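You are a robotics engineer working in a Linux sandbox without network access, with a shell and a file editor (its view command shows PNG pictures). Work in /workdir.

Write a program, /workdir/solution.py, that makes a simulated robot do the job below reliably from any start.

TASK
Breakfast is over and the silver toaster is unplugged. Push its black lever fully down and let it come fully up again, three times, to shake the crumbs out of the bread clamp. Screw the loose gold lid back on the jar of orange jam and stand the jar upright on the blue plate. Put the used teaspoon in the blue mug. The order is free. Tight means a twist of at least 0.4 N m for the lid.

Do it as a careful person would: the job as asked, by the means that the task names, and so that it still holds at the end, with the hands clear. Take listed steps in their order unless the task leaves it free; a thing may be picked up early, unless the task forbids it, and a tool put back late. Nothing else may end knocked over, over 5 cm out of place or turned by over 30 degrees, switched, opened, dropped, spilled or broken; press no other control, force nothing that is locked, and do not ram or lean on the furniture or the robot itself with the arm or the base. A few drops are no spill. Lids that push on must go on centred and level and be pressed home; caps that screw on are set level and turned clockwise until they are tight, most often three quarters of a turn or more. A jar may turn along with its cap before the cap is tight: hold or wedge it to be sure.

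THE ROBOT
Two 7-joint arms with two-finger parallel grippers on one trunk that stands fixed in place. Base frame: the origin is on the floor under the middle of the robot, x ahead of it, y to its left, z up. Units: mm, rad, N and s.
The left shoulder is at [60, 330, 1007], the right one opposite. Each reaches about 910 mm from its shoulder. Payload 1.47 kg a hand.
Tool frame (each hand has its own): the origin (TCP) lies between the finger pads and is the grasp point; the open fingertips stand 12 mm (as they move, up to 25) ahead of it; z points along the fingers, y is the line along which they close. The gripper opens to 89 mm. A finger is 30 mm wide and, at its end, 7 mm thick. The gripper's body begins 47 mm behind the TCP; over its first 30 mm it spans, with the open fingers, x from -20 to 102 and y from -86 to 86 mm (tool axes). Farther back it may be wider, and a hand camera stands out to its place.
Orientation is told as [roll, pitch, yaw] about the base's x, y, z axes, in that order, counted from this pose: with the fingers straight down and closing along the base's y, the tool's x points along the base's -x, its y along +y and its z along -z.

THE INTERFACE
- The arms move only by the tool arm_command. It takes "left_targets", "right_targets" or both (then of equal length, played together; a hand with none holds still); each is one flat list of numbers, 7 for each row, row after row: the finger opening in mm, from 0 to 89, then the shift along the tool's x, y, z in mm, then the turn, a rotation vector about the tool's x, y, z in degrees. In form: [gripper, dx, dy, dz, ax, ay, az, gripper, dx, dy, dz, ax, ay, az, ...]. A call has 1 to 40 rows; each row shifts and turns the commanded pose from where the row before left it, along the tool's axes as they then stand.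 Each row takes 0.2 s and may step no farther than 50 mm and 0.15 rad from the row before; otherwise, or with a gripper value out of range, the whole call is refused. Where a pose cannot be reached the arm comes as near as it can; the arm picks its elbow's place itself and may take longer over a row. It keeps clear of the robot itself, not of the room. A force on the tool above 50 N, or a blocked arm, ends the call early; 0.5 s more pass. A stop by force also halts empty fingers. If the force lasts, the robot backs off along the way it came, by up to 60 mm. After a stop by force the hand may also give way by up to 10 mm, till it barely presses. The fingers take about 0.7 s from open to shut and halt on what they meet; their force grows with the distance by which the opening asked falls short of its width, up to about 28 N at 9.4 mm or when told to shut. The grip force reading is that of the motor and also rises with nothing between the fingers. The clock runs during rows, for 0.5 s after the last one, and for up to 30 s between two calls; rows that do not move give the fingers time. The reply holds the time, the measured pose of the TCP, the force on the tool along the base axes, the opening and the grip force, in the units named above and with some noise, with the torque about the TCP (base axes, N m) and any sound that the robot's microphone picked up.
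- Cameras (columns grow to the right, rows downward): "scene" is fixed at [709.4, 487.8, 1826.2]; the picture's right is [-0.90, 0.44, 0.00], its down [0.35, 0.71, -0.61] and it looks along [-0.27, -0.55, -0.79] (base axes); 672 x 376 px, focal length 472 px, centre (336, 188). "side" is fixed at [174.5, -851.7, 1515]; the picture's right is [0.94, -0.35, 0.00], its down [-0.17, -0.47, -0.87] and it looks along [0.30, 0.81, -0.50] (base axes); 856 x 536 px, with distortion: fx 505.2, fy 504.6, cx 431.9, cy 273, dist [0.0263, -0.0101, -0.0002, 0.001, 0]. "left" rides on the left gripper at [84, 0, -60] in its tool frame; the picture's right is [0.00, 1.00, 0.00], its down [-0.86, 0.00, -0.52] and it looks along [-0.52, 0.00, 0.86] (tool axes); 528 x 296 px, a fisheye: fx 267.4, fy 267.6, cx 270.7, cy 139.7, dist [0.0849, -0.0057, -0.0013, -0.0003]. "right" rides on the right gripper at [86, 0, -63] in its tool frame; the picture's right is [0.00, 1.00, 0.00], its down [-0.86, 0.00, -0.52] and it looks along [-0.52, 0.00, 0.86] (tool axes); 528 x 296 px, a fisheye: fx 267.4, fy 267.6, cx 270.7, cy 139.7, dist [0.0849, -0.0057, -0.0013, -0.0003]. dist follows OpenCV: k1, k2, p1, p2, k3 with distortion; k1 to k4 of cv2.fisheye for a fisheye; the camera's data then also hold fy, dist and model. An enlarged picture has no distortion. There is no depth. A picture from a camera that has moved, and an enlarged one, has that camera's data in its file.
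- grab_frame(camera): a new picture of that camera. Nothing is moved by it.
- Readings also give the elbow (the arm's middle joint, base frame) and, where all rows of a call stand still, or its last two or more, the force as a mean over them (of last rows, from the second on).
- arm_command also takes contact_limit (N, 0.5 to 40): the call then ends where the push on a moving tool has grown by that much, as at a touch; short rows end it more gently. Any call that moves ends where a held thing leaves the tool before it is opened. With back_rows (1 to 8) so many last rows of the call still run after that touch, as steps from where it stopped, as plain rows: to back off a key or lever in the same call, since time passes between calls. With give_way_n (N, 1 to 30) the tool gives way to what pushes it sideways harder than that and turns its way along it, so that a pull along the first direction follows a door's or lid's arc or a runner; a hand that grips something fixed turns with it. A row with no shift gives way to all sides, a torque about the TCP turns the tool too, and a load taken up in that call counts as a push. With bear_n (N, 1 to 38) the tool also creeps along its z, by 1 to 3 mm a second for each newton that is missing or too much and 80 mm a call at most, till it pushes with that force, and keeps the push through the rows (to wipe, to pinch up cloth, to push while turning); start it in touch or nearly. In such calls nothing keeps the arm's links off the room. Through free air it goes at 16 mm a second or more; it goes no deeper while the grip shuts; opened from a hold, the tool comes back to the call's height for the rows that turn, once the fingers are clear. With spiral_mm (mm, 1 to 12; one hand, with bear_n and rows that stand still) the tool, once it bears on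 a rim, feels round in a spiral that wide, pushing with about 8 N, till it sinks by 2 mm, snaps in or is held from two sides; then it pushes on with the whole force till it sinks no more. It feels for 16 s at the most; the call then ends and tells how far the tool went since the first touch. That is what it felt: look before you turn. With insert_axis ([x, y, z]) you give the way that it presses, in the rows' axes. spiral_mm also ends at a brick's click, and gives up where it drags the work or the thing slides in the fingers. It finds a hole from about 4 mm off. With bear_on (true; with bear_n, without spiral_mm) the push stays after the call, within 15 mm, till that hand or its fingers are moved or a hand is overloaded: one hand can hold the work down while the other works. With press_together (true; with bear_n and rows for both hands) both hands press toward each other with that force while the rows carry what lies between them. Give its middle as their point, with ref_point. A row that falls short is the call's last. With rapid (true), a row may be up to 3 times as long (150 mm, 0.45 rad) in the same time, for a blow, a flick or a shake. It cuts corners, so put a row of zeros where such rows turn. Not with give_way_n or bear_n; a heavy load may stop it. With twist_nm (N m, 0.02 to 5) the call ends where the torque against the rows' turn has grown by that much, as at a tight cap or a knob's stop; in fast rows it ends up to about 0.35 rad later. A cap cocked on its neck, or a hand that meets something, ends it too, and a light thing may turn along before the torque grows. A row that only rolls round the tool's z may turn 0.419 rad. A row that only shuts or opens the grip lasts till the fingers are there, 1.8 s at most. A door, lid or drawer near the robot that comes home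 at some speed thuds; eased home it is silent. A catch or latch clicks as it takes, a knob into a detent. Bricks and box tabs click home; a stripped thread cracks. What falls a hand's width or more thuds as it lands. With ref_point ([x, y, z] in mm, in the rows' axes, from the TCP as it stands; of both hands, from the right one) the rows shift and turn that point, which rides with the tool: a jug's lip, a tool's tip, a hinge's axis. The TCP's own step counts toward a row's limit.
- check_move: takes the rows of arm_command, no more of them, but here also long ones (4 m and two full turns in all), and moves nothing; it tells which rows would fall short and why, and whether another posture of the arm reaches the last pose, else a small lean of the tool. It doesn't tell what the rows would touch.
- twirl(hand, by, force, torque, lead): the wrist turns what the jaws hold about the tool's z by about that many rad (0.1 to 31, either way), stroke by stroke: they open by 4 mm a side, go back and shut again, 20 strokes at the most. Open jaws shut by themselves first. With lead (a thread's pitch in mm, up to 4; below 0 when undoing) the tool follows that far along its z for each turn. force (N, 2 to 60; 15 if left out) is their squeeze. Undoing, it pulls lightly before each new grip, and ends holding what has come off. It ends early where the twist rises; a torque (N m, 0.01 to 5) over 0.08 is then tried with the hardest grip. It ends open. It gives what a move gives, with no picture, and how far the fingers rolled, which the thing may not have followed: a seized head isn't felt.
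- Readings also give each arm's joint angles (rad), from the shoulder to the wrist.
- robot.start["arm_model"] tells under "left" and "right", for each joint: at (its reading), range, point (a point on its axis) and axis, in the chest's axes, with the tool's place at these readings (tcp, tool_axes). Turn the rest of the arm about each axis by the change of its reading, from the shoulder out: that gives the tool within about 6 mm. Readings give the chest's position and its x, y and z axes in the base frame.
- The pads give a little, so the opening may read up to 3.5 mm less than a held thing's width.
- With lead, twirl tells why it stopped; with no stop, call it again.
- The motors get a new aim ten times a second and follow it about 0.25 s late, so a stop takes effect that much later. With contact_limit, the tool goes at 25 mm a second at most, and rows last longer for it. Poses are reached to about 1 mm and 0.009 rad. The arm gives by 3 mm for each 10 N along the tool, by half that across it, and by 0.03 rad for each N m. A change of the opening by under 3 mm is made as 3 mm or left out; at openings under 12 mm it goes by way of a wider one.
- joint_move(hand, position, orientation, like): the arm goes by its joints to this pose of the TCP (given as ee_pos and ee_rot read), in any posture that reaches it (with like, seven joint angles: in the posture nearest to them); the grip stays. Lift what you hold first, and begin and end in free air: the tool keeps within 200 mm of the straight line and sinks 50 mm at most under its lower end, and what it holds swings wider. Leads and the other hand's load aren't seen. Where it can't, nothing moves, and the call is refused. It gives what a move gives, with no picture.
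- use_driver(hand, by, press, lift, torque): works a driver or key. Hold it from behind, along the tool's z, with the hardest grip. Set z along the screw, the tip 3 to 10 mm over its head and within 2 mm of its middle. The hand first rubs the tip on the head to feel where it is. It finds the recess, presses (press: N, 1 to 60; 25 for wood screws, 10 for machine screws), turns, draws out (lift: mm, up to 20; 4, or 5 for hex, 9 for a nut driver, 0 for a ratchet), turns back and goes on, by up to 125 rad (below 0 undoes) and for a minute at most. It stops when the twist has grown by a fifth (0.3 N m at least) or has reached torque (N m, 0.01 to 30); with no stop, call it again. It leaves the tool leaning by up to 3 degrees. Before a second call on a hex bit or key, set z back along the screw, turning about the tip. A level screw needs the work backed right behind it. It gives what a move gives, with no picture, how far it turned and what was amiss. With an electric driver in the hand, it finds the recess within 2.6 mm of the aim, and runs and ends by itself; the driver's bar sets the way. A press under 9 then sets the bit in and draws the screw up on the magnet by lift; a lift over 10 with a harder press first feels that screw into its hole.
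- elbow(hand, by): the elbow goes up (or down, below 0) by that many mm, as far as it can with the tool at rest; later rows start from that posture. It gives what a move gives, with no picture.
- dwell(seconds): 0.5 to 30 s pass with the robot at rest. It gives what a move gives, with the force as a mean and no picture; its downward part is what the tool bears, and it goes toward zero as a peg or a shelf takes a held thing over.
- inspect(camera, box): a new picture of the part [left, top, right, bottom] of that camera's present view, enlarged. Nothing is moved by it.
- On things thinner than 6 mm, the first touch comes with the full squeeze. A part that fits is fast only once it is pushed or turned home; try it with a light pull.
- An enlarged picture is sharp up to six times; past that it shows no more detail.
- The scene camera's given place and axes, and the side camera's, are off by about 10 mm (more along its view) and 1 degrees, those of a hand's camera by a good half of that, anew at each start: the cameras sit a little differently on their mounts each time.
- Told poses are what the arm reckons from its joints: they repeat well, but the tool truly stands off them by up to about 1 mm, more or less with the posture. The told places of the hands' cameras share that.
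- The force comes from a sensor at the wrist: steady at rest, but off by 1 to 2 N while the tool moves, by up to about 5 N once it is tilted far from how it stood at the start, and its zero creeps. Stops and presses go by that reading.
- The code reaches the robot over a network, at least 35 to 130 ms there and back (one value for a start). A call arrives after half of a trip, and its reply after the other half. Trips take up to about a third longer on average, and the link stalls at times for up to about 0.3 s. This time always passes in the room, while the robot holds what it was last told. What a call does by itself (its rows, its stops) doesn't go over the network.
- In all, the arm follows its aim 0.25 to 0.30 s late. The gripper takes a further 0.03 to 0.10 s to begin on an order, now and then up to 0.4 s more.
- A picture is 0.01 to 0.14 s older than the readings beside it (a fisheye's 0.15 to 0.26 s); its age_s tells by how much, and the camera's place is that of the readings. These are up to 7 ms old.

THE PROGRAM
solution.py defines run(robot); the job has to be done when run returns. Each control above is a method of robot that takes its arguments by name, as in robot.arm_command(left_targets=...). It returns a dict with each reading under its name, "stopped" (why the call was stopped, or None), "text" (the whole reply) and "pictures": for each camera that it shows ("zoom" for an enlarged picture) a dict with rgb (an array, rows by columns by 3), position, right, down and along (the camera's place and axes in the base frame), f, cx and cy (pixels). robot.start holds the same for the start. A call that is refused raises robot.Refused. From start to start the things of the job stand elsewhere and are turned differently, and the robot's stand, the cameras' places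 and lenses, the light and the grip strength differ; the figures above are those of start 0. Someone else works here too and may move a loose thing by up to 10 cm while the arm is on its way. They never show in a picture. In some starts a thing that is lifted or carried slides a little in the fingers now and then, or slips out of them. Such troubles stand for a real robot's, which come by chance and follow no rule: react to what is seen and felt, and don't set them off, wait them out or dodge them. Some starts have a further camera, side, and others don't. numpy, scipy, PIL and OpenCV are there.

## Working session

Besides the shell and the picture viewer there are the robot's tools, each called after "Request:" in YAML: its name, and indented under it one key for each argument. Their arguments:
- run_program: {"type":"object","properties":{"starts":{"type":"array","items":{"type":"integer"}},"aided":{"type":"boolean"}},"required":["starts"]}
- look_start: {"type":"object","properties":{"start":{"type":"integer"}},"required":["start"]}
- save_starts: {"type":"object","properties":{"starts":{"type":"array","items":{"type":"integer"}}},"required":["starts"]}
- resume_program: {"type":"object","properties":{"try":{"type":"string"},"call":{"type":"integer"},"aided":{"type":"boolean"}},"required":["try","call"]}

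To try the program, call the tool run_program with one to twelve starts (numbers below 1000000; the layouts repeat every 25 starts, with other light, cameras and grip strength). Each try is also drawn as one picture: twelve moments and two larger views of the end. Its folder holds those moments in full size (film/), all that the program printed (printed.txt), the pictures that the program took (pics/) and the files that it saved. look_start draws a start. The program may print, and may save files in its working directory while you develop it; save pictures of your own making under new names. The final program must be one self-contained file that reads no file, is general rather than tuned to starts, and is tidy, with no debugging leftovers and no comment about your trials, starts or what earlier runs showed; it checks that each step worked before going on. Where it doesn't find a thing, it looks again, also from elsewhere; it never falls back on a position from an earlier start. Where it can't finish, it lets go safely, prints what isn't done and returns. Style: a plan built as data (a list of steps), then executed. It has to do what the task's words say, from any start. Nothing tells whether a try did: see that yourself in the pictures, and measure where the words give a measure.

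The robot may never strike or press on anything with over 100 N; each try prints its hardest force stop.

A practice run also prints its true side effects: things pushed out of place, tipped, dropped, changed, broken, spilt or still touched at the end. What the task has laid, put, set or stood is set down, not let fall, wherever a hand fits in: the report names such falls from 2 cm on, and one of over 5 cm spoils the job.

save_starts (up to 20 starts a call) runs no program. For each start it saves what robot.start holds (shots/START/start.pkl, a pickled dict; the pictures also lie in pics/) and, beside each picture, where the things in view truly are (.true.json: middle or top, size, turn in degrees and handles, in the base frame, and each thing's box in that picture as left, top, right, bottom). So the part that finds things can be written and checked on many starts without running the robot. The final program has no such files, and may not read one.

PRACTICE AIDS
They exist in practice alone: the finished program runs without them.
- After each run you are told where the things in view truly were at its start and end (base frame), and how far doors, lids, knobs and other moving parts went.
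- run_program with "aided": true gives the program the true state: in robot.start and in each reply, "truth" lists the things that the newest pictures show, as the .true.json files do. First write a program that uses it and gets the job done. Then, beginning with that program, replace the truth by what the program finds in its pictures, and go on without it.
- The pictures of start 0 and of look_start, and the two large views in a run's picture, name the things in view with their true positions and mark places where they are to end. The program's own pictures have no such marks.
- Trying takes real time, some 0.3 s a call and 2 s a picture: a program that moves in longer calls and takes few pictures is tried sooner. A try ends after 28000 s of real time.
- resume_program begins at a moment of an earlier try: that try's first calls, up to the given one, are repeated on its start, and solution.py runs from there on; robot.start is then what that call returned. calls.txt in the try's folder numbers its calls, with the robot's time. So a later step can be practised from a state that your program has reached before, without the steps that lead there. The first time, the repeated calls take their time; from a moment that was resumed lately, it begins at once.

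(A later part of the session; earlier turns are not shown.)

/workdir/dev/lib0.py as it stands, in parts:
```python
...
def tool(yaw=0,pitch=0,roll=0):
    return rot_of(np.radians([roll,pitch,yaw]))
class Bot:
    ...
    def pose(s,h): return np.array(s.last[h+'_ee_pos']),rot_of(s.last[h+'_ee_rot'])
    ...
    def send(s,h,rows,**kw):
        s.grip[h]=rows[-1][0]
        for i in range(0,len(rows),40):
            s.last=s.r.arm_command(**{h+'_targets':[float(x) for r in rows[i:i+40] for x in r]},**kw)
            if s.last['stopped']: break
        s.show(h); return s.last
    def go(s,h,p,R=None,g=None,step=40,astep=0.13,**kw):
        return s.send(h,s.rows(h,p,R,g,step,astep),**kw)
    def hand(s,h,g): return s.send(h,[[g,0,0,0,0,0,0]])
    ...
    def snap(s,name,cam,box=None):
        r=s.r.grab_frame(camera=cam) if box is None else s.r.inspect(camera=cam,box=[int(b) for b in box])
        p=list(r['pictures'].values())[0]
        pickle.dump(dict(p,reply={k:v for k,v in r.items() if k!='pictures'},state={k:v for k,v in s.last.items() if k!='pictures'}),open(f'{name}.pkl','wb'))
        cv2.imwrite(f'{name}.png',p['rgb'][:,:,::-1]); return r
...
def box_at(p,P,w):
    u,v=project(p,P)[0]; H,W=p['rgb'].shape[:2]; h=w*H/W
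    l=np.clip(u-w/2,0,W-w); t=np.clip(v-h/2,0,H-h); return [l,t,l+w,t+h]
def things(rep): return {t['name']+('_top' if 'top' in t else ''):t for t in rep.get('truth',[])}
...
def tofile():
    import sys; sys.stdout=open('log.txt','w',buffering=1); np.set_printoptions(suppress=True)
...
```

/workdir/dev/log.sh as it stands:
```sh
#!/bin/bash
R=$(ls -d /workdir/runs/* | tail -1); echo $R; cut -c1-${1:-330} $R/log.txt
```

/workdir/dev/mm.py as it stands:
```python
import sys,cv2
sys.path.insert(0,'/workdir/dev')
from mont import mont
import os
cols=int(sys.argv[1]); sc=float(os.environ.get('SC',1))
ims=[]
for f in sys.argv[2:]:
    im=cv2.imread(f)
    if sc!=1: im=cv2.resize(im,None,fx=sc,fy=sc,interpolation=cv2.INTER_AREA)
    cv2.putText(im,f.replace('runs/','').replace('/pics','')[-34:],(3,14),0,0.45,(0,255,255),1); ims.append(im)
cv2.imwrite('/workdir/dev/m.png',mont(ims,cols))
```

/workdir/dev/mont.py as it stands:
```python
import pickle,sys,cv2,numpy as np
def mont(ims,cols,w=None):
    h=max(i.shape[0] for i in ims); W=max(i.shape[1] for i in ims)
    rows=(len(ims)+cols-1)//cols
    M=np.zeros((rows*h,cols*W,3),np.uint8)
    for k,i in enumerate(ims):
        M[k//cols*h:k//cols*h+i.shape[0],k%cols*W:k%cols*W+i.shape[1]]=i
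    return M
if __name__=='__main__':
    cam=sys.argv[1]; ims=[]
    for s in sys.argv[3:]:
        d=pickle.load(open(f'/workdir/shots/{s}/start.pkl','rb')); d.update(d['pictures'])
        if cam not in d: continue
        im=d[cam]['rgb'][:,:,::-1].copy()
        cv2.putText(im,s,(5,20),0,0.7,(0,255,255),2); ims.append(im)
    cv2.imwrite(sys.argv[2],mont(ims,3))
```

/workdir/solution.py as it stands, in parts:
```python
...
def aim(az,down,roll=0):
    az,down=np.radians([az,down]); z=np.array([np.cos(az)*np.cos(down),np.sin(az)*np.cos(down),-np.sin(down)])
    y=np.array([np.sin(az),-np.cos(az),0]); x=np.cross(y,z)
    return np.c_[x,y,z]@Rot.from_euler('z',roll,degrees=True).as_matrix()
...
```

View /workdir/dev/m.png

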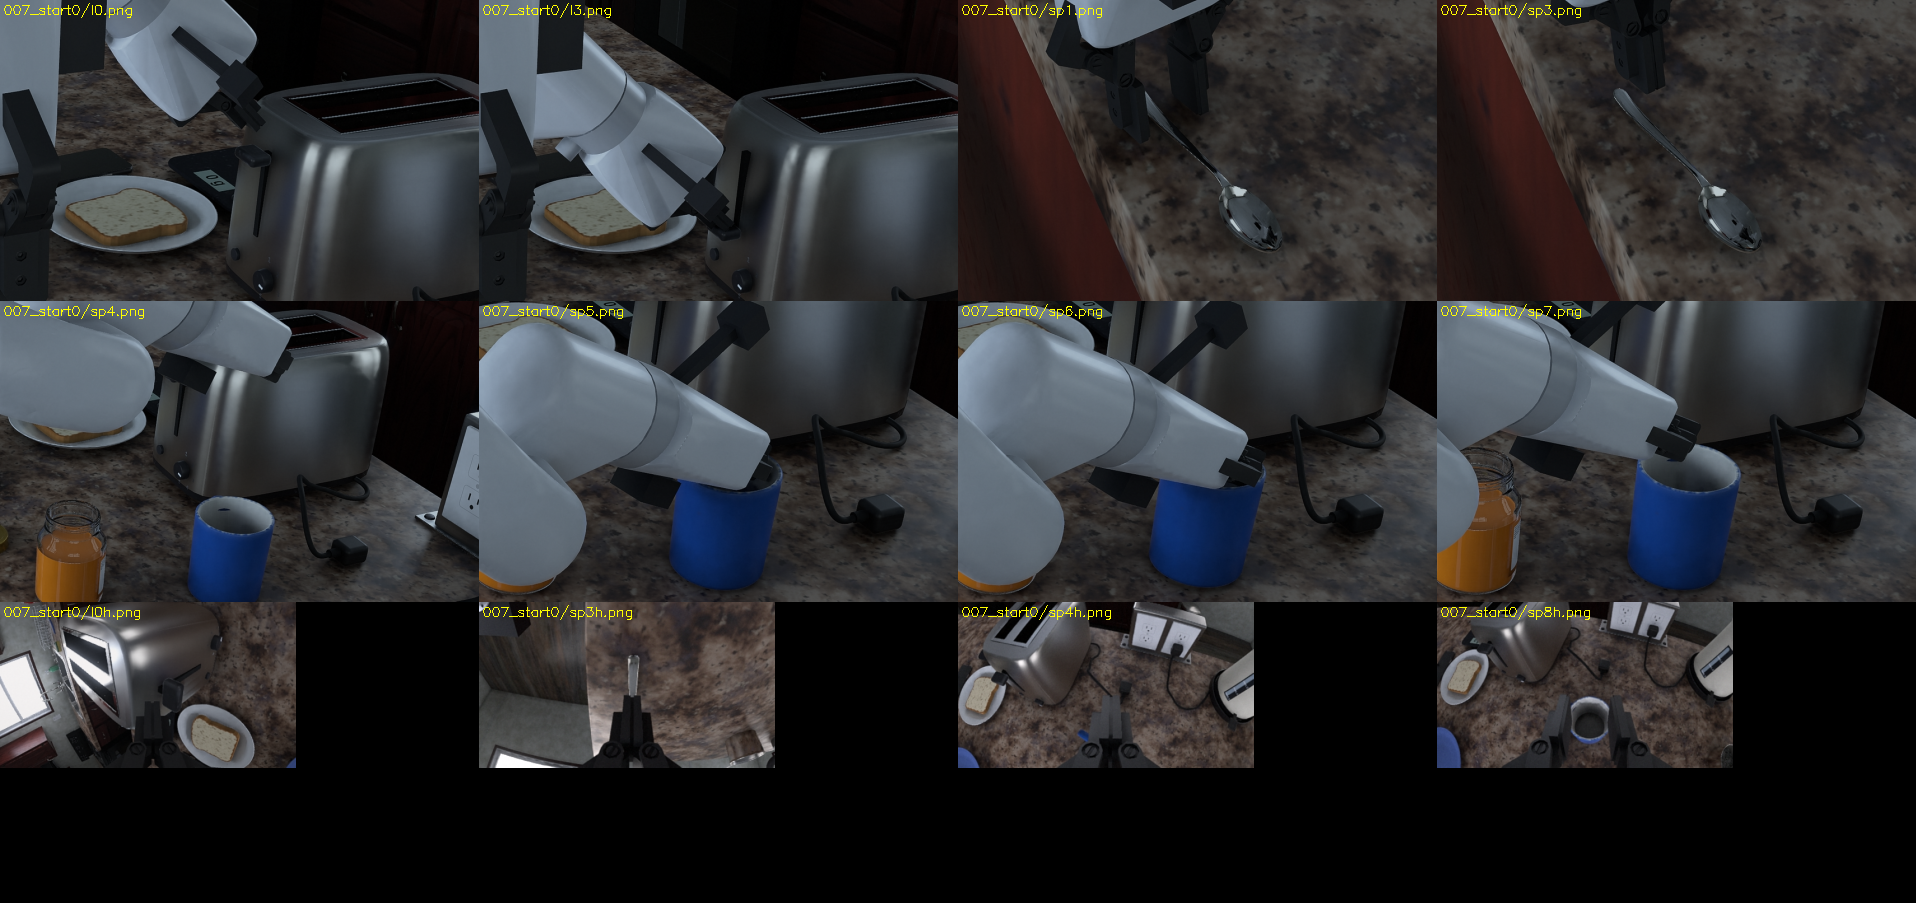

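```bash
cd /workdir; cat > dev/e6.py <<'E'
def run(robot):
    tofile()
    b=Bot(robot); T=things(robot.start); S=robot.start['pictures']
    sp=T['teaspoon']
    def tr(name,P,key,w=150):
        r=b.snap(name,'side',box_at(S['side'],P,w)); t=things(r)
        print('   TRUTH',{k[-5:]:(v['centre'],v.get('yaw'),v.get('tilt'),v.get('foot_top_z')) for k,v in t.items() if key in k}); return t.get('teaspoon')
    h='right'; c=np.array(sp['centre']); a=np.radians(sp['yaw']); u=np.array([np.cos(a),np.sin(a),0])
    R=tool(10,-35); 
    b.go(h,c+[-40,0,200],R); b.go(h,[c[0]-60,c[1]-10,960],R); r=b.snap('p0',h); p=r['pictures'][h]; b.snap('p1',h,box_at(p,c,260))
    b.go(h,c+[-40,0,200],R)
    R=tool(sp['yaw'],-31); b.go(h,c+[0,0,200]+u*60,R); r=b.snap('p2',h); p=r['pictures'][h]; b.snap('p3',h,box_at(p,c,160))
    for n,(back,tilt,up) in enumerate([(45,0,0.7),(35,0,0.7),(45,-15,0.7),(35,-15,0.7),(25,-15,0.7),(35,-25,0.7)]):
        print('TRY',back,tilt,up)
        R=tool(sp['yaw'],tilt); g=c-u*back; g[2]=915; g=g-R[:,2]*25
        b.go(h,g+[0,0,30],R,g=22)
        b.go(h,g+[0,0,12],R)
        b.go(h,g-[0,0,5],R,step=2,contact_limit=3)
        b.go(h,b.pose(h)[0]+[0,0,up],R)
        b.hand(h,0); p=b.pose(h)[0]
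        b.go(h,p+[0,0,15],R,step=5); b.send(h,[[0]*7]*3); tr(f'g{n}',c,'spoon')
        b.go(h,p,R,step=5); b.hand(h,22)
        b.go(h,p+[0,0,30],R)
        sp=tr('x',c,'spoon'); c=np.array(sp['centre']); a=np.radians(sp['yaw']); u=np.array([np.cos(a),np.sin(a),0])
E
cat dev/lib0.py dev/e6.py > solution.py
```

```text
(no output)
```

Request:
run_program:
  starts: [0]
  aided: true

```text
start 0: the program ran to its end; ended at 82 s after 80 calls; force stops 0; side effects: none; picture: runs/008_start0/film.png
truly, at the start (base frame, mm): toaster lever middle [881.0, 70.0, 1041.0], slid to -0.0 (shut 0.0, open 76.0); apricot jam jar middle [552.0, -107.0, 966.0], turned 132.0 degrees; side plate top [470.0, 205.0, 921.0], turned -168.0 degrees; teaspoon middle [430.0, -412.0, 922.0], turned -80.0 degrees; mug blue top [713.0, -156.0, 922.0], turned 72.0 degrees; side plate middle [470.0, 205.0, 925.0], turned -168.0 degrees; lid middle [500.0, 20.0, 922.0], turned -90.0 degrees
truly, at the end (base frame, mm): toaster lever middle [881.0, 70.0, 1041.0], slid to -0.0 (shut 0.0, open 76.0); apricot jam jar middle [552.0, -107.0, 966.0], turned 132.0 degrees; side plate top [470.0, 205.0, 921.0], turned -168.0 degrees; teaspoon middle [409.0, -333.0, 922.0], turned -48.0 degrees; mug blue top [713.0, -156.0, 922.0], turned 72.0 degrees; lid middle [500.0, 20.0, 922.0], turned -90.0 degrees; side plate middle [470.0, 205.0, 925.0], turned -168.0 degrees; mug middle [718.0, -139.0, 962.0], turned 72.0 degrees; measuring cup middle [700.0, -550.0, 941.0], turned -78.0 degrees
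truly, parts that move: toaster lever slides from 0 (shut) to 76 (open) mm: -0 at the start, -0 to -0 on the way, -0 at the end; kettle switch turns from 0 (shut) to 14 (open) degrees: 0 at the start, 0 to 0 on the way, 0 at the end
```

```bash
cd /workdir; dev/log.sh 700 | sed -e 's/ q \[[^]]*\]//' -e 's/STOP stopped in row/STOP/' -e 's/ T \[[^]]*\]//' | cut -c1-130 | awk '/TRY/{n=0} {n++} (n!=2&&n!=3&&n!=10&&n!=11&&n!=12)'; R=$(ls -d runs/* | tail -1); python3 dev/mm.py 3 $R/p1.png $R/p3.png $R/g0.png
```

```text
/workdir/runs/008_start0
right t 6.8 [390.3, -412.8, 1121.6] [  0.1 -35.    9.9] F [-0.1, -0.4, -0.1] w 88.8 0.1  
right t 10.8 [439.3, -470.8, 1122.5] [ -0.2 -30.8 -79.8] F [-0.3, -0.2, 0.0] w 88.8 0.0  
TRY 45 0 0.7
right t 14.8 [422.4, -367.7, 951.0] [  0.   -0.2 -79.8] F [-0.1, -0.4, 0.3] w 21.6 0.4 STOP 3 (right hand): the force on the tool 
right t 15.6 [422.6, -367.6, 952.2] [  0.3   0.2 -80.3] F [-0.2, -0.3, -0.1] w 21.6 0.0  
right t 16.9 [422.4, -367.7, 952.3] [  0.2   0.4 -80.3] F [0.3, -0.4, 0.7] w 0.0 22.8  
right t 18.1 [422.4, -367.9, 966.9] [ -0.2   0.  -79.8] F [0.0, 0.0, -0.1] w 0.0 22.5  
right t 19.4 [422.4, -367.8, 966.9] [ -0.3   0.  -79.8] F [0.1, 0.0, -0.2] w 0.0 22.2  
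   TRUTH {'spoon': ([413.0, -328.0, 922.0], -79.0, 0, [915.0, 929.0])}
   TRUTH {'spoon': ([412.0, -326.0, 922.0], -80.0, 5, [914.0, 930.0])}
TRY 35 0 0.7
right t 27.0 [405.8, -291.4, 940.6] [  0.4   0.1 -79.9] F [-0.1, -0.1, 0.6] w 22.1 0.1 STOP 8 (right hand): the force on the tool 
right t 27.9 [406.6, -291.9, 941.5] [ -0.3   0.  -80.4] F [0.2, 0.0, -0.4] w 22.1 0.1  
right t 28.9 [407.3, -291.8, 943.3] [ -0.1   0.1 -80.4] F [0.1, -0.1, 2.7] w 7.6 28.0  
right t 30.2 [406.4, -292.1, 956.2] [ -0.1   0.1 -79.9] F [-0.1, -0.3, -0.6] w 2.7 24.7  
right t 31.4 [406.3, -292.1, 956.0] [ -0.2   0.1 -79.9] F [-0.1, -0.2, -0.4] w 2.7 24.9  
   TRUTH {'spoon': ([415.0, -325.0, 936.0], -71.0, 95, [915.0, 957.0])}
   TRUTH {'spoon': ([422.0, -324.0, 922.0], -59.0, 18, [911.0, 934.0])}
TRY 45 -15 0.7
right t 39.2 [396.0, -280.0, 943.4] [ -0.3 -14.9 -58.7] F [0.2, -0.2, 0.2] w 22.1 0.1 STOP 7 (right hand): the force on the tool c
right t 40.0 [396.0, -280.0, 944.4] [  0.  -15.4 -58.8] F [-0.2, 0.0, 0.1] w 22.1 0.1  
right t 41.3 [395.8, -279.8, 945.1] [  0.5 -15.  -58.9] F [-0.1, 0.0, 2.3] w 0.0 21.2  
right t 42.6 [395.3, -280.0, 956.1] [  0.1 -15.3 -59.3] F [-0.1, 0.0, 0.0] w 0.0 22.6 STOP 3 (right hand): the held thing left the
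right t 43.8 [395.4, -280.0, 955.9] [  0.1 -15.3 -59.3] F [0.1, 0.1, 0.1] w 0.0 23.3  
   TRUTH {'spoon': ([421.0, -324.0, 922.0], -59.0, 5, [914.0, 930.0])}
   TRUTH {'spoon': ([420.0, -325.0, 922.0], -58.0, 18, [911.0, 934.0])}
TRY 35 -15 0.7
right t 51.1 [398.0, -289.6, 943.4] [  0.3 -15.1 -58. ] F [-0.1, -0.1, 0.6] w 22.1 0.1 STOP 6 (right hand): the force on the tool 
right t 52.0 [397.9, -289.5, 944.5] [  0.4 -15.1 -58. ] F [-0.2, -0.2, 0.1] w 22.1 0.0  
right t 53.0 [398.0, -289.4, 944.9] [  0.1 -15.1 -58. ] F [-0.1, -0.3, 2.2] w 0.0 23.1  
right t 54.3 [398.1, -289.6, 959.8] [ -0.1 -15.  -57.9] F [-0.2, -0.1, -0.2] w 0.0 23.2  
right t 55.5 [398.2, -289.7, 959.5] [ -0.1 -15.  -57.9] F [-0.1, 0.0, 0.0] w 0.0 23.1  
   TRUTH {'spoon': ([419.0, -326.0, 922.0], -57.0, 5, [914.0, 930.0])}
   TRUTH {'spoon': ([414.0, -328.0, 922.0], -52.0, 8, [913.0, 931.0])}
TRY 25 -15 0.7
right t 62.9 [394.8, -303.4, 943.5] [ -0.1 -15.  -52.2] F [-0.3, -0.4, 0.5] w 22.1 0.1 STOP 6 (right hand): the force on the tool 
right t 63.8 [394.6, -303.5, 944.3] [ -0.1 -15.  -51.7] F [-0.2, -0.1, 0.1] w 22.1 0.1  
right t 64.8 [394.6, -303.5, 944.2] [ -0.1 -15.  -51.7] F [0.0, 0.0, -0.1] w 8.4 27.9  
right t 66.0 [394.3, -303.6, 958.7] [  0.  -15.  -51.6] F [0.0, -0.2, -0.3] w 8.4 27.6  
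right t 67.3 [394.3, -303.8, 958.4] [ -0.1 -15.  -51.7] F [-0.2, -0.1, -0.4] w 8.4 27.9  
   TRUTH {'spoon': ([414.0, -329.0, 936.0], -52.0, 8, [927.0, 946.0])}
   TRUTH {'spoon': ([414.0, -328.0, 922.0], -52.0, 8, [913.0, 931.0])}
TRY 35 -25 0.7
right t 74.5 [386.0, -291.5, 944.5] [  0.  -25.  -51.9] F [-0.4, -0.1, 0.6] w 22.1 0.1 STOP 6 (right hand): the force on the tool 
right t 75.3 [386.0, -291.9, 945.1] [  0.  -25.  -51.9] F [0.1, -0.3, 0.2] w 22.1 0.0  
right t 76.5 [385.7, -291.5, 946.2] [  0.  -25.  -51.9] F [-0.4, 0.4, 2.3] w 0.0 22.6  
right t 77.5 [385.4, -291.6, 957.4] [  0.1 -25.  -51.9] F [-0.5, -0.4, 0.1] w 0.0 21.3 STOP 3 (right hand): the held thing left th
right t 78.8 [385.5, -291.6, 957.5] [  0.  -25.  -51.9] F [-0.3, -0.1, -0.1] w 0.0 20.8  
   TRUTH {'spoon': ([411.0, -331.0, 922.0], -52.0, 18, [911.0, 934.0])}
   TRUTH {'spoon': ([409.0, -333.0, 922.0], -48.0, 18, [910.0, 933.0])}
```

View /workdir/dev/m.png

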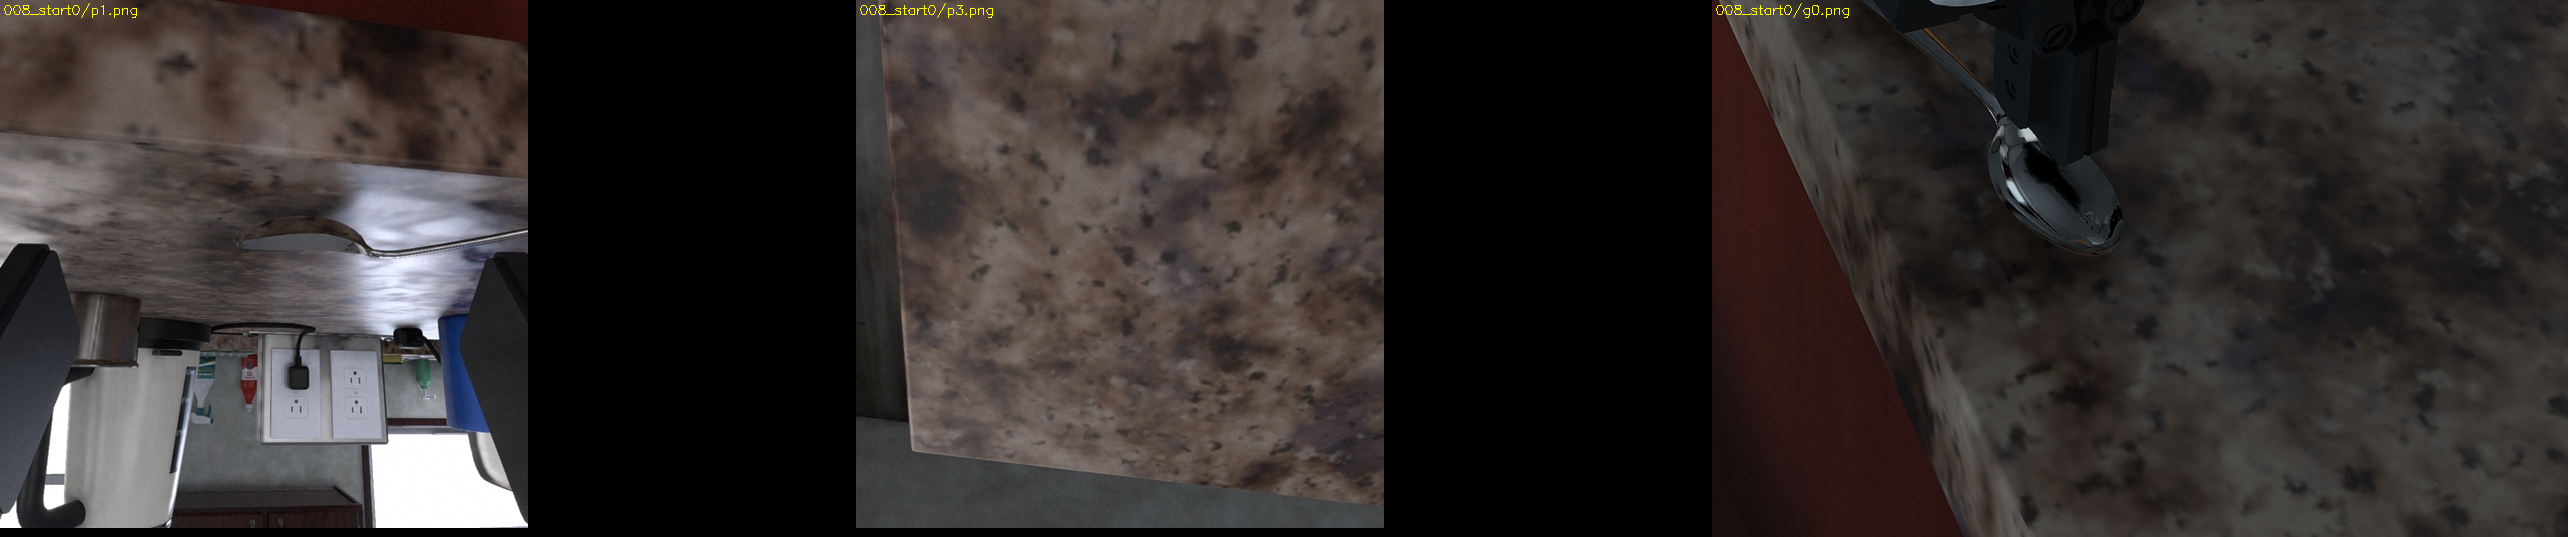

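```bash
cd /workdir; mkdir -p src; cat > src/a_base.py <<'E'
import itertools

import cv2
import numpy as np
from scipy import ndimage, optimize
from scipy.spatial.transform import Rotation

UP = np.array([0.0, 0.0, 1.0])
TOOL_AT_ZERO = np.diag([-1.0, 1.0, -1.0])


class Failed(Exception):
    """A step did not work this time."""


# ---------------------------------------------------------------- geometry

def heading(degrees):
    return np.array([np.cos(np.radians(degrees)), np.sin(np.radians(degrees)), 0.0])


def bearing(vector):
    return np.degrees(np.arctan2(vector[1], vector[0]))


def wrap(degrees):
    return (degrees + 180) % 360 - 180


def at(xy, z):
    return np.array([xy[0], xy[1], z], float)


def gap(a, b):
    """Distance between two points, seen from above."""
    return np.hypot(a[0] - b[0], a[1] - b[1])


def turn(vector):
    return Rotation.from_rotvec(vector).as_matrix()


def turn_between(a, b):
    """Rotation vector, in a's axes, that takes the orientation a to b."""
    return Rotation.from_matrix(a.T @ b).as_rotvec()


def pointing(azimuth, down=90.0, roll=0.0):
    """Tool axes with the fingers toward an azimuth, `down` degrees under the horizon.

    Unrolled, the camera is on top; with the fingers straight down it is toward the azimuth.
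    """
    z = heading(azimuth) * np.cos(np.radians(down)) - UP * np.sin(np.radians(down))
    y = heading(azimuth - 90)
    return np.c_[np.cross(y, z), y, z] @ turn(UP * np.radians(roll))


def fingertip(opening):
    """How far the fingertips stand ahead of the TCP; the fingers swing on 55 mm links."""
    return np.sqrt(55.0 ** 2 - (opening / 2 - 9.0) ** 2) - 30.0


def between(start, end, shares):
    """Poses at these shares of the straight way between two poses."""
    spin = turn_between(start[1], end[1])
    return [(start[0] + s * (end[0] - start[0]), start[1] @ turn(s * spin)) for s in shares]


def row_count(start, end, step, angle):
    spin = np.linalg.norm(turn_between(start[1], end[1]))
    return int(np.ceil(max(np.linalg.norm(end[0] - start[0]) / step, spin / angle, 1e-3)))


E
cat > src/b_arm.py <<'E'
# ---------------------------------------------------------------- the arms

class Chain:
    """Kinematics of one arm, from the model that the robot gives."""

    def __init__(self, start, name):
        model = start["arm_model"][name]
        chest, origin = np.array(start["chest axes"]).T, np.array(start["chest position"])
        self.zero = np.array(model["at"])
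        self.low, self.high = np.array(model["range"]).T
        self.points = np.array(model["point"]) @ chest.T + origin
        self.axes = np.array(model["axis"]) @ chest.T
        self.axes /= np.linalg.norm(self.axes, axis=1)[:, None]
        self.tcp = chest @ model["tcp"] + origin
        self.tool = Rotation.from_matrix(chest @ np.array(model["tool_axes"]).T).as_matrix()
        self.shoulder = self.points[0]
        self.side = np.sign(self.shoulder[1])

    def forward(self, joints):
        """TCP, tool axes, and each joint's point and axis."""
        rot, shift = np.eye(3), np.zeros(3)
        points, axes = np.empty((7, 3)), np.empty((7, 3))
        for i, step in enumerate(turn(self.axes * (joints - self.zero)[:, None])):
            points[i], axes[i] = rot @ self.points[i] + shift, rot @ self.axes[i]
            rot = rot @ step
            shift = points[i] - rot @ self.points[i]
        return rot @ self.tcp + shift, rot @ self.tool, points, axes

    def solve(self, pose, joints, rounds=40):
        """Joint angles for a pose, reached from the given ones; None if there are none."""
        for _ in range(rounds):
            pos, rot, points, axes = self.forward(joints)
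            error = np.r_[(pose[0] - pos) / 500, rot @ turn_between(rot, pose[1])]
            if np.abs(error).max() < 2e-3:
                return joints
            jac = np.r_[np.cross(axes, pos - points).T / 500, axes.T]
            step = jac.T @ np.linalg.solve(jac @ jac.T + 3e-4 * np.eye(6), error)
            step *= min(1.0, 0.5 / np.abs(step).max())
            joints = np.clip(joints + step, self.low + 0.08, self.high - 0.08)
        return None

    def postures(self, pose):
        """Elbow-up postures for a pose, with the wrist swung to either side or not at all."""
        base = -self.side * np.radians(bearing(pose[0] - self.shoulder))
        for swing, roll in itertools.product((0.0, 1.6, -1.6), (0.0, 2.2, -2.2)):
            joints = self.solve(pose, np.array([base, 0.2, 0.0, 1.6, swing, 1.2, roll]))
            if joints is not None and abs(joints[2]) < 1.2 and joints[5] > 0.25:
                yield joints

    def trace(self, joints, poses):
        """The postures met on straight ways through these poses; None if the arm can't follow."""
        passed = [joints]
        for start, end in itertools.pairwise(poses):
            count = row_count(start, end, 35, 0.2)
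            for pose in between(start, end, np.arange(1, count + 1) / count):
                joints = self.solve(pose, passed[-1], 8)
                if joints is None or np.abs(joints - passed[-1]).max() > 0.6:
                    return None
                passed.append(joints)
        return passed

    def link_balls(self, joints):
        """Balls (x, y, z, radius) that cover the wrist, the forearm and the elbow."""
        pos, rot, points, axes = self.forward(joints)
        wrist, outward = points[5], axes[5] * self.side
        back = axes[4] * np.sign(axes[4] @ (points[3] - wrist))
        centres = [pos - 250 * rot[:, 2], wrist - 25 * outward, wrist + 62 * outward,
                   wrist + 68 * outward + 70 * back, wrist + 30 * outward + 150 * back,
                   wrist + 220 * back, points[3]]
        return np.c_[centres, [45, 48, 48, 40, 45, 48, 60]]


class Arm:
    """One arm with its gripper: readings, and moves to poses in the base frame."""

    def __init__(self, robot, readings, name):
        self.robot, self.readings, self.name = robot, readings, name
        self.chain = Chain(robot.start, name)
        self.aim = self.pose
        self.opening = min(89.0, self.width)

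    def read(self, key):
        return np.array(self.readings[f"{self.name}_{key}"], float)

    @property
    def pose(self):
        return self.read("ee_pos"), Rotation.from_euler("xyz", self.read("ee_rot")).as_matrix() @ TOOL_AT_ZERO

    @property
    def pos(self):
        return self.read("ee_pos")

    @property
    def joints(self):
        return self.read("joint angles")

    @property
    def width(self):
        return float(self.read("width"))

    def play(self, poses, **options):
        """Send one row for each pose. Returns why the arm was stopped, or None."""
        for first in range(0, len(poses), 40):
            rows = []
            for pos, rot in poses[first:first + 40]:
                rows += [self.opening, *(self.aim[1].T @ (pos - self.aim[0])),
                         *np.degrees(turn_between(self.aim[1], rot))]
                self.aim = pos, rot
            reply = self.robot.arm_command(**{f"{self.name}_targets": [float(x) for x in rows]}, **options)
            self.readings.update(reply)
            if reply["stopped"] or "bear_n" in options:
                self.aim = self.pose
            if reply["stopped"]:
                return reply["stopped"]
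        return None

    def move(self, pos, rot=None, step=45.0):
        """Go straight through free air, with a soft start and end."""
        end = np.array(pos, float), self.aim[1] if rot is None else rot
        count = row_count(self.aim, end, step / 1.6, 0.09)
        shares = (1 - np.cos(np.pi * np.arange(1, count + 1) / count)) / 2
        stopped = self.play(between(self.aim, end, shares))
        if stopped:
            raise Failed(f"the {self.name} arm was stopped: {stopped}")
        if np.linalg.norm(self.pos - end[0]) > 8:
            self.aim = self.pose
            raise Failed(f"the {self.name} arm fell short")

    def feel(self, pos, force, step=4.0):
        """Go slowly toward a point. True if something was touched on the way."""
        end = np.array(pos, float), self.aim[1]
        count = row_count(self.aim, end, step, 0.1)
        return bool(self.play(between(self.aim, end, np.arange(1, count + 1) / count), contact_limit=force))

    def rest(self, rows=2, **options):
        return self.play([self.aim] * rows, **options)

    def grip(self, opening):
        self.opening = float(opening)
        self.rest(1)
        return self.width

    def swing(self, pose, joints):
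        """Go by the joints to a pose, in the given posture."""
        angles = Rotation.from_matrix(pose[1] @ TOOL_AT_ZERO).as_euler("xyz")
        try:
            reply = self.robot.joint_move(hand=self.name, position=[float(x) for x in pose[0]],
                                          orientation=angles.tolist(), like=joints.tolist())
        except self.robot.Refused as refusal:
            raise Failed(f"the {self.name} arm can't get there: {refusal}")
        self.readings.update(reply)
        self.aim = self.pose if reply["stopped"] else pose
        if reply["stopped"]:
            raise Failed(f"the {self.name} arm was stopped: {reply['stopped']}")


E
cat > dev/e7.py <<'E'
import pickle,sys,traceback
def things(rep): return {t['name']+('_top' if 'top' in t else ''):t for t in rep.get('truth',[])}
def proj(p,P):
    P=np.atleast_2d(P)-p['position']; x,y,z=P@p['right'],P@p['down'],P@p['along']
    r=np.hypot(x,y)+1e-9; t=np.arctan2(r,z); k=p['dist']; d=t*(1+k[0]*t**2+k[1]*t**4+k[2]*t**6+k[3]*t**8)/r
    return np.c_[p['cx']+p['f']*x*d,p['cy']+p['fy']*y*d]
def run(robot):
    sys.stdout=open('log.txt','w',buffering=1); np.set_printoptions(suppress=True,precision=2)
    rd=dict(robot.start); A={h:Arm(robot,rd,h) for h in('left','right')}; T=things(robot.start); shots=[]
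    def keep(a,name,r):
        T.update(things(r)); p=list(r['pictures'].values())[0]
        shots.append(dict(name=name,hand=a.name,pic=p,pose=a.pose,width=a.width,truth=dict(T))); return p
    def goto(a,pos,rot):
        pose=(np.array(pos,float),rot); qs=list(a.chain.postures(pose))
        if not qs: print('no posture',a.name,pos); return False
        q=min(qs,key=lambda q:np.abs(q-a.joints).sum()); t=rd['t']
        try: a.swing(pose,q)
        except Failed as e: print('FAIL',e); return False
        a.rest(1); print(a.name,pos,round(rd['t']-t,1),q,a.joints-q); return True
    def zoom(a,name,box): return keep(a,name,robot.inspect(camera=a.name,box=[int(x) for x in box]))
    def close(a,name,P,w):
        p=keep(a,name+'_raw',robot.grab_frame(camera=a.name)); u,v=proj(p,P)[0]
        l=np.clip(u-w/2,0,528-w); t=np.clip(v-w/2,0,296-w); zoom(a,name,[l,t,l+w,t+w])
    park=lambda a: goto(a,[300,a.chain.side*430,1280],pointing(a.chain.side*110))
    park(A['left'])
    for h in('right','left'):
        a=A[h]; s=a.chain.side
        for n,(pos,rot) in enumerate([([400,s*60,1280],pointing(180)),([400,s*330,1280],pointing(180+s*25)),([520,s*260,1190],pointing(s*90)),([600,s*300,1260],pointing(0,55)),([560,s*20,1260],pointing(-s*25,55))]):
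            if goto(a,pos,rot):
                keep(a,f'sv{n}_raw',robot.grab_frame(camera=h)); zoom(a,f'sv{n}',[110,0,430,240])
        if h=='right':
            for name,key,dz in(('lid','lid',20),('jar','apricot jam jar',45),('spoon','teaspoon',30),('mug','mug blue_top',130)):
                if key not in T: continue
                t=T[key]; c=np.array(t.get('centre',t.get('top'))); az=bearing(c-a.chain.shoulder)
                rot={'lid':pointing(-60),'jar':pointing(az,90 if gap(c,a.chain.shoulder)<600 else 50),'spoon':pointing(t['yaw']+180,105),'mug':pointing(az+35,35)}[name]
                if name=='spoon': c=c-heading(t['yaw'])*25
                pos=c+UP*dz-rot[:,2]*110
                if not goto(a,at(pos,1170),rot): continue
                try:
                    a.move(pos); a.rest(1); close(a,name,c,200); a.move(at(pos,1170))
                except Failed as e: print('FAIL',name,e)
        lev=np.array(T['toaster lever']['handles'][0])
        rot=pointing(0,45,-90*s)
        if goto(a,lev+[-150,0,130],rot): close(a,'lever',lev-[0,0,30],200)
        park(a)
    pickle.dump(dict(shots=shots,start={k:v for k,v in robot.start.items()}),open('shots.pkl','wb'))
E
cat src/a_base.py src/b_arm.py dev/e7.py > solution.py
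```

```text
(no output)
```

Request:
run_program:
  starts: [3]
  aided: true

```text
start 3: the program ran to its end; ended at 83 s after 75 calls; force stops 0; side effects: none; picture: runs/009_start3/film.png
truly, at the start (base frame, mm): toaster lever middle [881.0, 70.0, 1041.0], slid to -0.0 (shut 0.0, open 76.0); apricot jam jar middle [464.0, 134.0, 966.0], turned -179.0 degrees; side plate top [491.0, 312.0, 921.0], turned 88.0 degrees; teaspoon middle [682.0, -100.0, 922.0], turned 78.0 degrees; mug blue top [472.0, -186.0, 922.0], turned -176.0 degrees; mug middle [454.0, -187.0, 962.0], turned -176.0 degrees; lid middle [500.0, 20.0, 922.0], turned -90.0 degrees; side plate middle [491.0, 312.0, 925.0], turned 88.0 degrees
truly, at the end (base frame, mm): toaster lever middle [881.0, 70.0, 1041.0], slid to -0.0 (shut 0.0, open 76.0); apricot jam jar middle [464.0, 134.0, 966.0], turned -179.0 degrees; side plate top [491.0, 312.0, 921.0], turned 88.0 degrees; teaspoon middle [682.0, -100.0, 922.0], turned 78.0 degrees; mug blue top [472.0, -186.0, 922.0], turned -176.0 degrees; third tripod leg middle [405.0, 585.0, 958.0], turned to 2.7 degrees (shut 0.0, open 52.0); second tripod leg middle [408.0, 572.0, 928.0], turned to 2.2 degrees (shut 0.0, open 52.0); first tripod leg middle [404.0, 615.0, 930.0], turned to 7.7 degrees (shut 0.0, open 52.0); side plate middle [491.0, 312.0, 925.0], turned 88.0 degrees; mug middle [454.0, -187.0, 962.0], turned -176.0 degrees
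truly, parts that move: toaster lever slides from 0 (shut) to 76 (open) mm: -0 at the start, -0 to -0 on the way, -0 at the end; third tripod leg turns from 0 (shut) to 52 (open) degrees: 2.7 at the start, 2.7 to 2.7 on the way, 2.7 at the end; second tripod leg turns from 0 (shut) to 52 (open) degrees: 2.2 at the start, 2.2 to 2.2 on the way, 2.2 at the end; first tripod leg turns from 0 (shut) to 52 (open) degrees: 7.7 at the start, 7.7 to 7.7 on the way, 7.7 at the end; kettle switch turns from 0 (shut) to 14 (open) degrees: 0 at the start, 0 to 0 on the way, 0 at the end; kettle lid turns from 0 (shut) to 82 (open) degrees: -0 at the start, -0 to -0 on the way, -0 at the end; toaster browning dial turns from 0 (shut) to 250 (open) degrees: 100 at the start, 100 to 100 on the way, 100 at the end; toaster cancel button slides from 0 (shut) to 2 (open) mm: -0 at the start, -0 to -0 on the way, -0 at the end
```

```bash
cd /workdir; dev/log.sh 200; cat > dev/show.py <<'E'
import sys,pickle,cv2,os; sys.path.insert(0,'/workdir/dev')
from mont import mont
ims=[]; sc=float(os.environ.get('SC',0.6))
for r in sys.argv[3:]:
  for s in pickle.load(open(r+'/shots.pkl','rb'))['shots']:
    import re
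    if not re.fullmatch(sys.argv[2],s['hand'][0]+s['name']): continue
    im=cv2.resize(s['pic']['rgb'][:,:,::-1],None,fx=sc,fy=sc,interpolation=cv2.INTER_AREA); cv2.putText(im,r.split('start')[-1]+' '+s['hand'][0]+s['name'],(3,14),0,0.5,(0,255,255),1); ims.append(im)
cv2.imwrite('/workdir/dev/m.png',mont(ims,int(sys.argv[1])))
E
python3 dev/show.py 6 '.(sv\d|lid|jar|spoon|mug|lever)' $(ls -d runs/* | tail -1)
```

```text
/workdir/runs/009_start3
left [300, np.float64(430.0), 1280] 5.4 [ 2.3  -1.12 -0.15  1.24 -0.85  2.96 -2.97] [-3.94  0.48  0.69  0.25  1.25 -0.77  3.93]
right [400, np.float64(-60.0), 1280] 2.3 [ 0.66  0.17  0.02  0.87 -0.    2.1  -2.47] [-0.02 -0.    0.03  0.01 -0.01 -0.01  0.  ]
right [400, np.float64(-330.0), 1280] 3.9 [ 0.69 -0.24 -0.51  1.31 -0.13  2.04 -2.57] [-0. -0.  0.  0. -0. -0.  0.]
right [520, np.float64(-260.0), 1190] 6.6 [ 0.26  0.05 -0.11  1.34  0.    1.76  1.72] [ 0.14  0.01 -0.15 -0.01  0.01  0.01 -0.  ]
right [600, np.float64(-300.0), 1260] 3.6 [ 0.5  -0.17 -0.37  1.62 -0.15  1.08  0.14] [-0.11  0.01  0.09 -0.    0.03 -0.   -0.02]
right [560, np.float64(-20.0), 1260] 2.4 [ 0.52  0.01  0.07  1.44 -0.1   1.09  0.16] [ 0.08  0.   -0.07 -0.   -0.    0.    0.01]
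right [ 500.   20. 1170.] 3.6 [ 0.67  0.47  0.    0.81 -0.    1.86  1.72] [ 0.04  0.   -0.07 -0.01  0.03  0.   -0.01]
right [ 417.56   80.68 1170.  ] 3.6 [ 0.85 -0.26  0.    2.03  0.    0.67 -0.  ] [-0.02 -0.    0.02 -0.    0.    0.    0.  ]
no posture right [ 670.88 -152.3  1170.  ]
right [ 419.36 -259.13 1170.  ] 2.6 [ 0.71 -1.03 -0.6   2.49  0.15  0.83 -0.83] [-0.01  0.01  0.   -0.    0.01 -0.   -0.01]
right [ 612.   70. 1208.] 5.3 [ 1.05  0.34 -0.36  1.25 -0.45  1.01  2.44] [-0.01  0.    0.01 -0.   -0.    0.    0.  ]
right [300, np.float64(-430.0), 1280] 3.4 [-0.32 -0.45 -0.04  1.51 -0.02  2.07  1.55] [-0.01  0.    0.   -0.    0.   -0.   -0.  ]
left [400, np.float64(60.0), 1280] 5.4 [ 0.51  0.18  0.21  0.87 -0.04  2.1  -2.44] [-0.1  -0.    0.12  0.01 -0.02 -0.01  0.01]
left [400, np.float64(330.0), 1280] 2.5 [ 0.04 -0.2  -0.03  1.31 -0.01  2.03 -2.7 ] [-0.01 -0.    0.01  0.   -0.   -0.   -0.01]
left [520, np.float64(260.0), 1190] 6.7 [ 0.11  0.05  0.05  1.33 -0.    1.76  1.72] [-0.14  0.    0.15 -0.01 -0.01  0.    0.  ]
left [600, np.float64(300.0), 1260] 3.7 [-0.01 -0.16  0.07  1.62 -0.03  1.07  0.07] [-0.03 -0.    0.02  0.01  0.01 -0.01 -0.  ]
left [560, np.float64(20.0), 1260] 4.0 [ 0.44  0.01  0.15  1.44 -0.1   1.09  0.17] [-0.22  0.    0.23 -0.   -0.    0.    0.  ]
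left [ 612.   70. 1208.] 4.2 [ 0.32 -0.01  0.23  1.68 -0.52  0.84  2.34] [-0.13  0.    0.13 -0.    0.   -0.    0.  ]
left [300, np.float64(430.0), 1280] 3.2 [-0.32 -0.45 -0.04  1.51 -0.02  2.07  1.55] [-0.  0.  0. -0.  0.  0. -0.]
```

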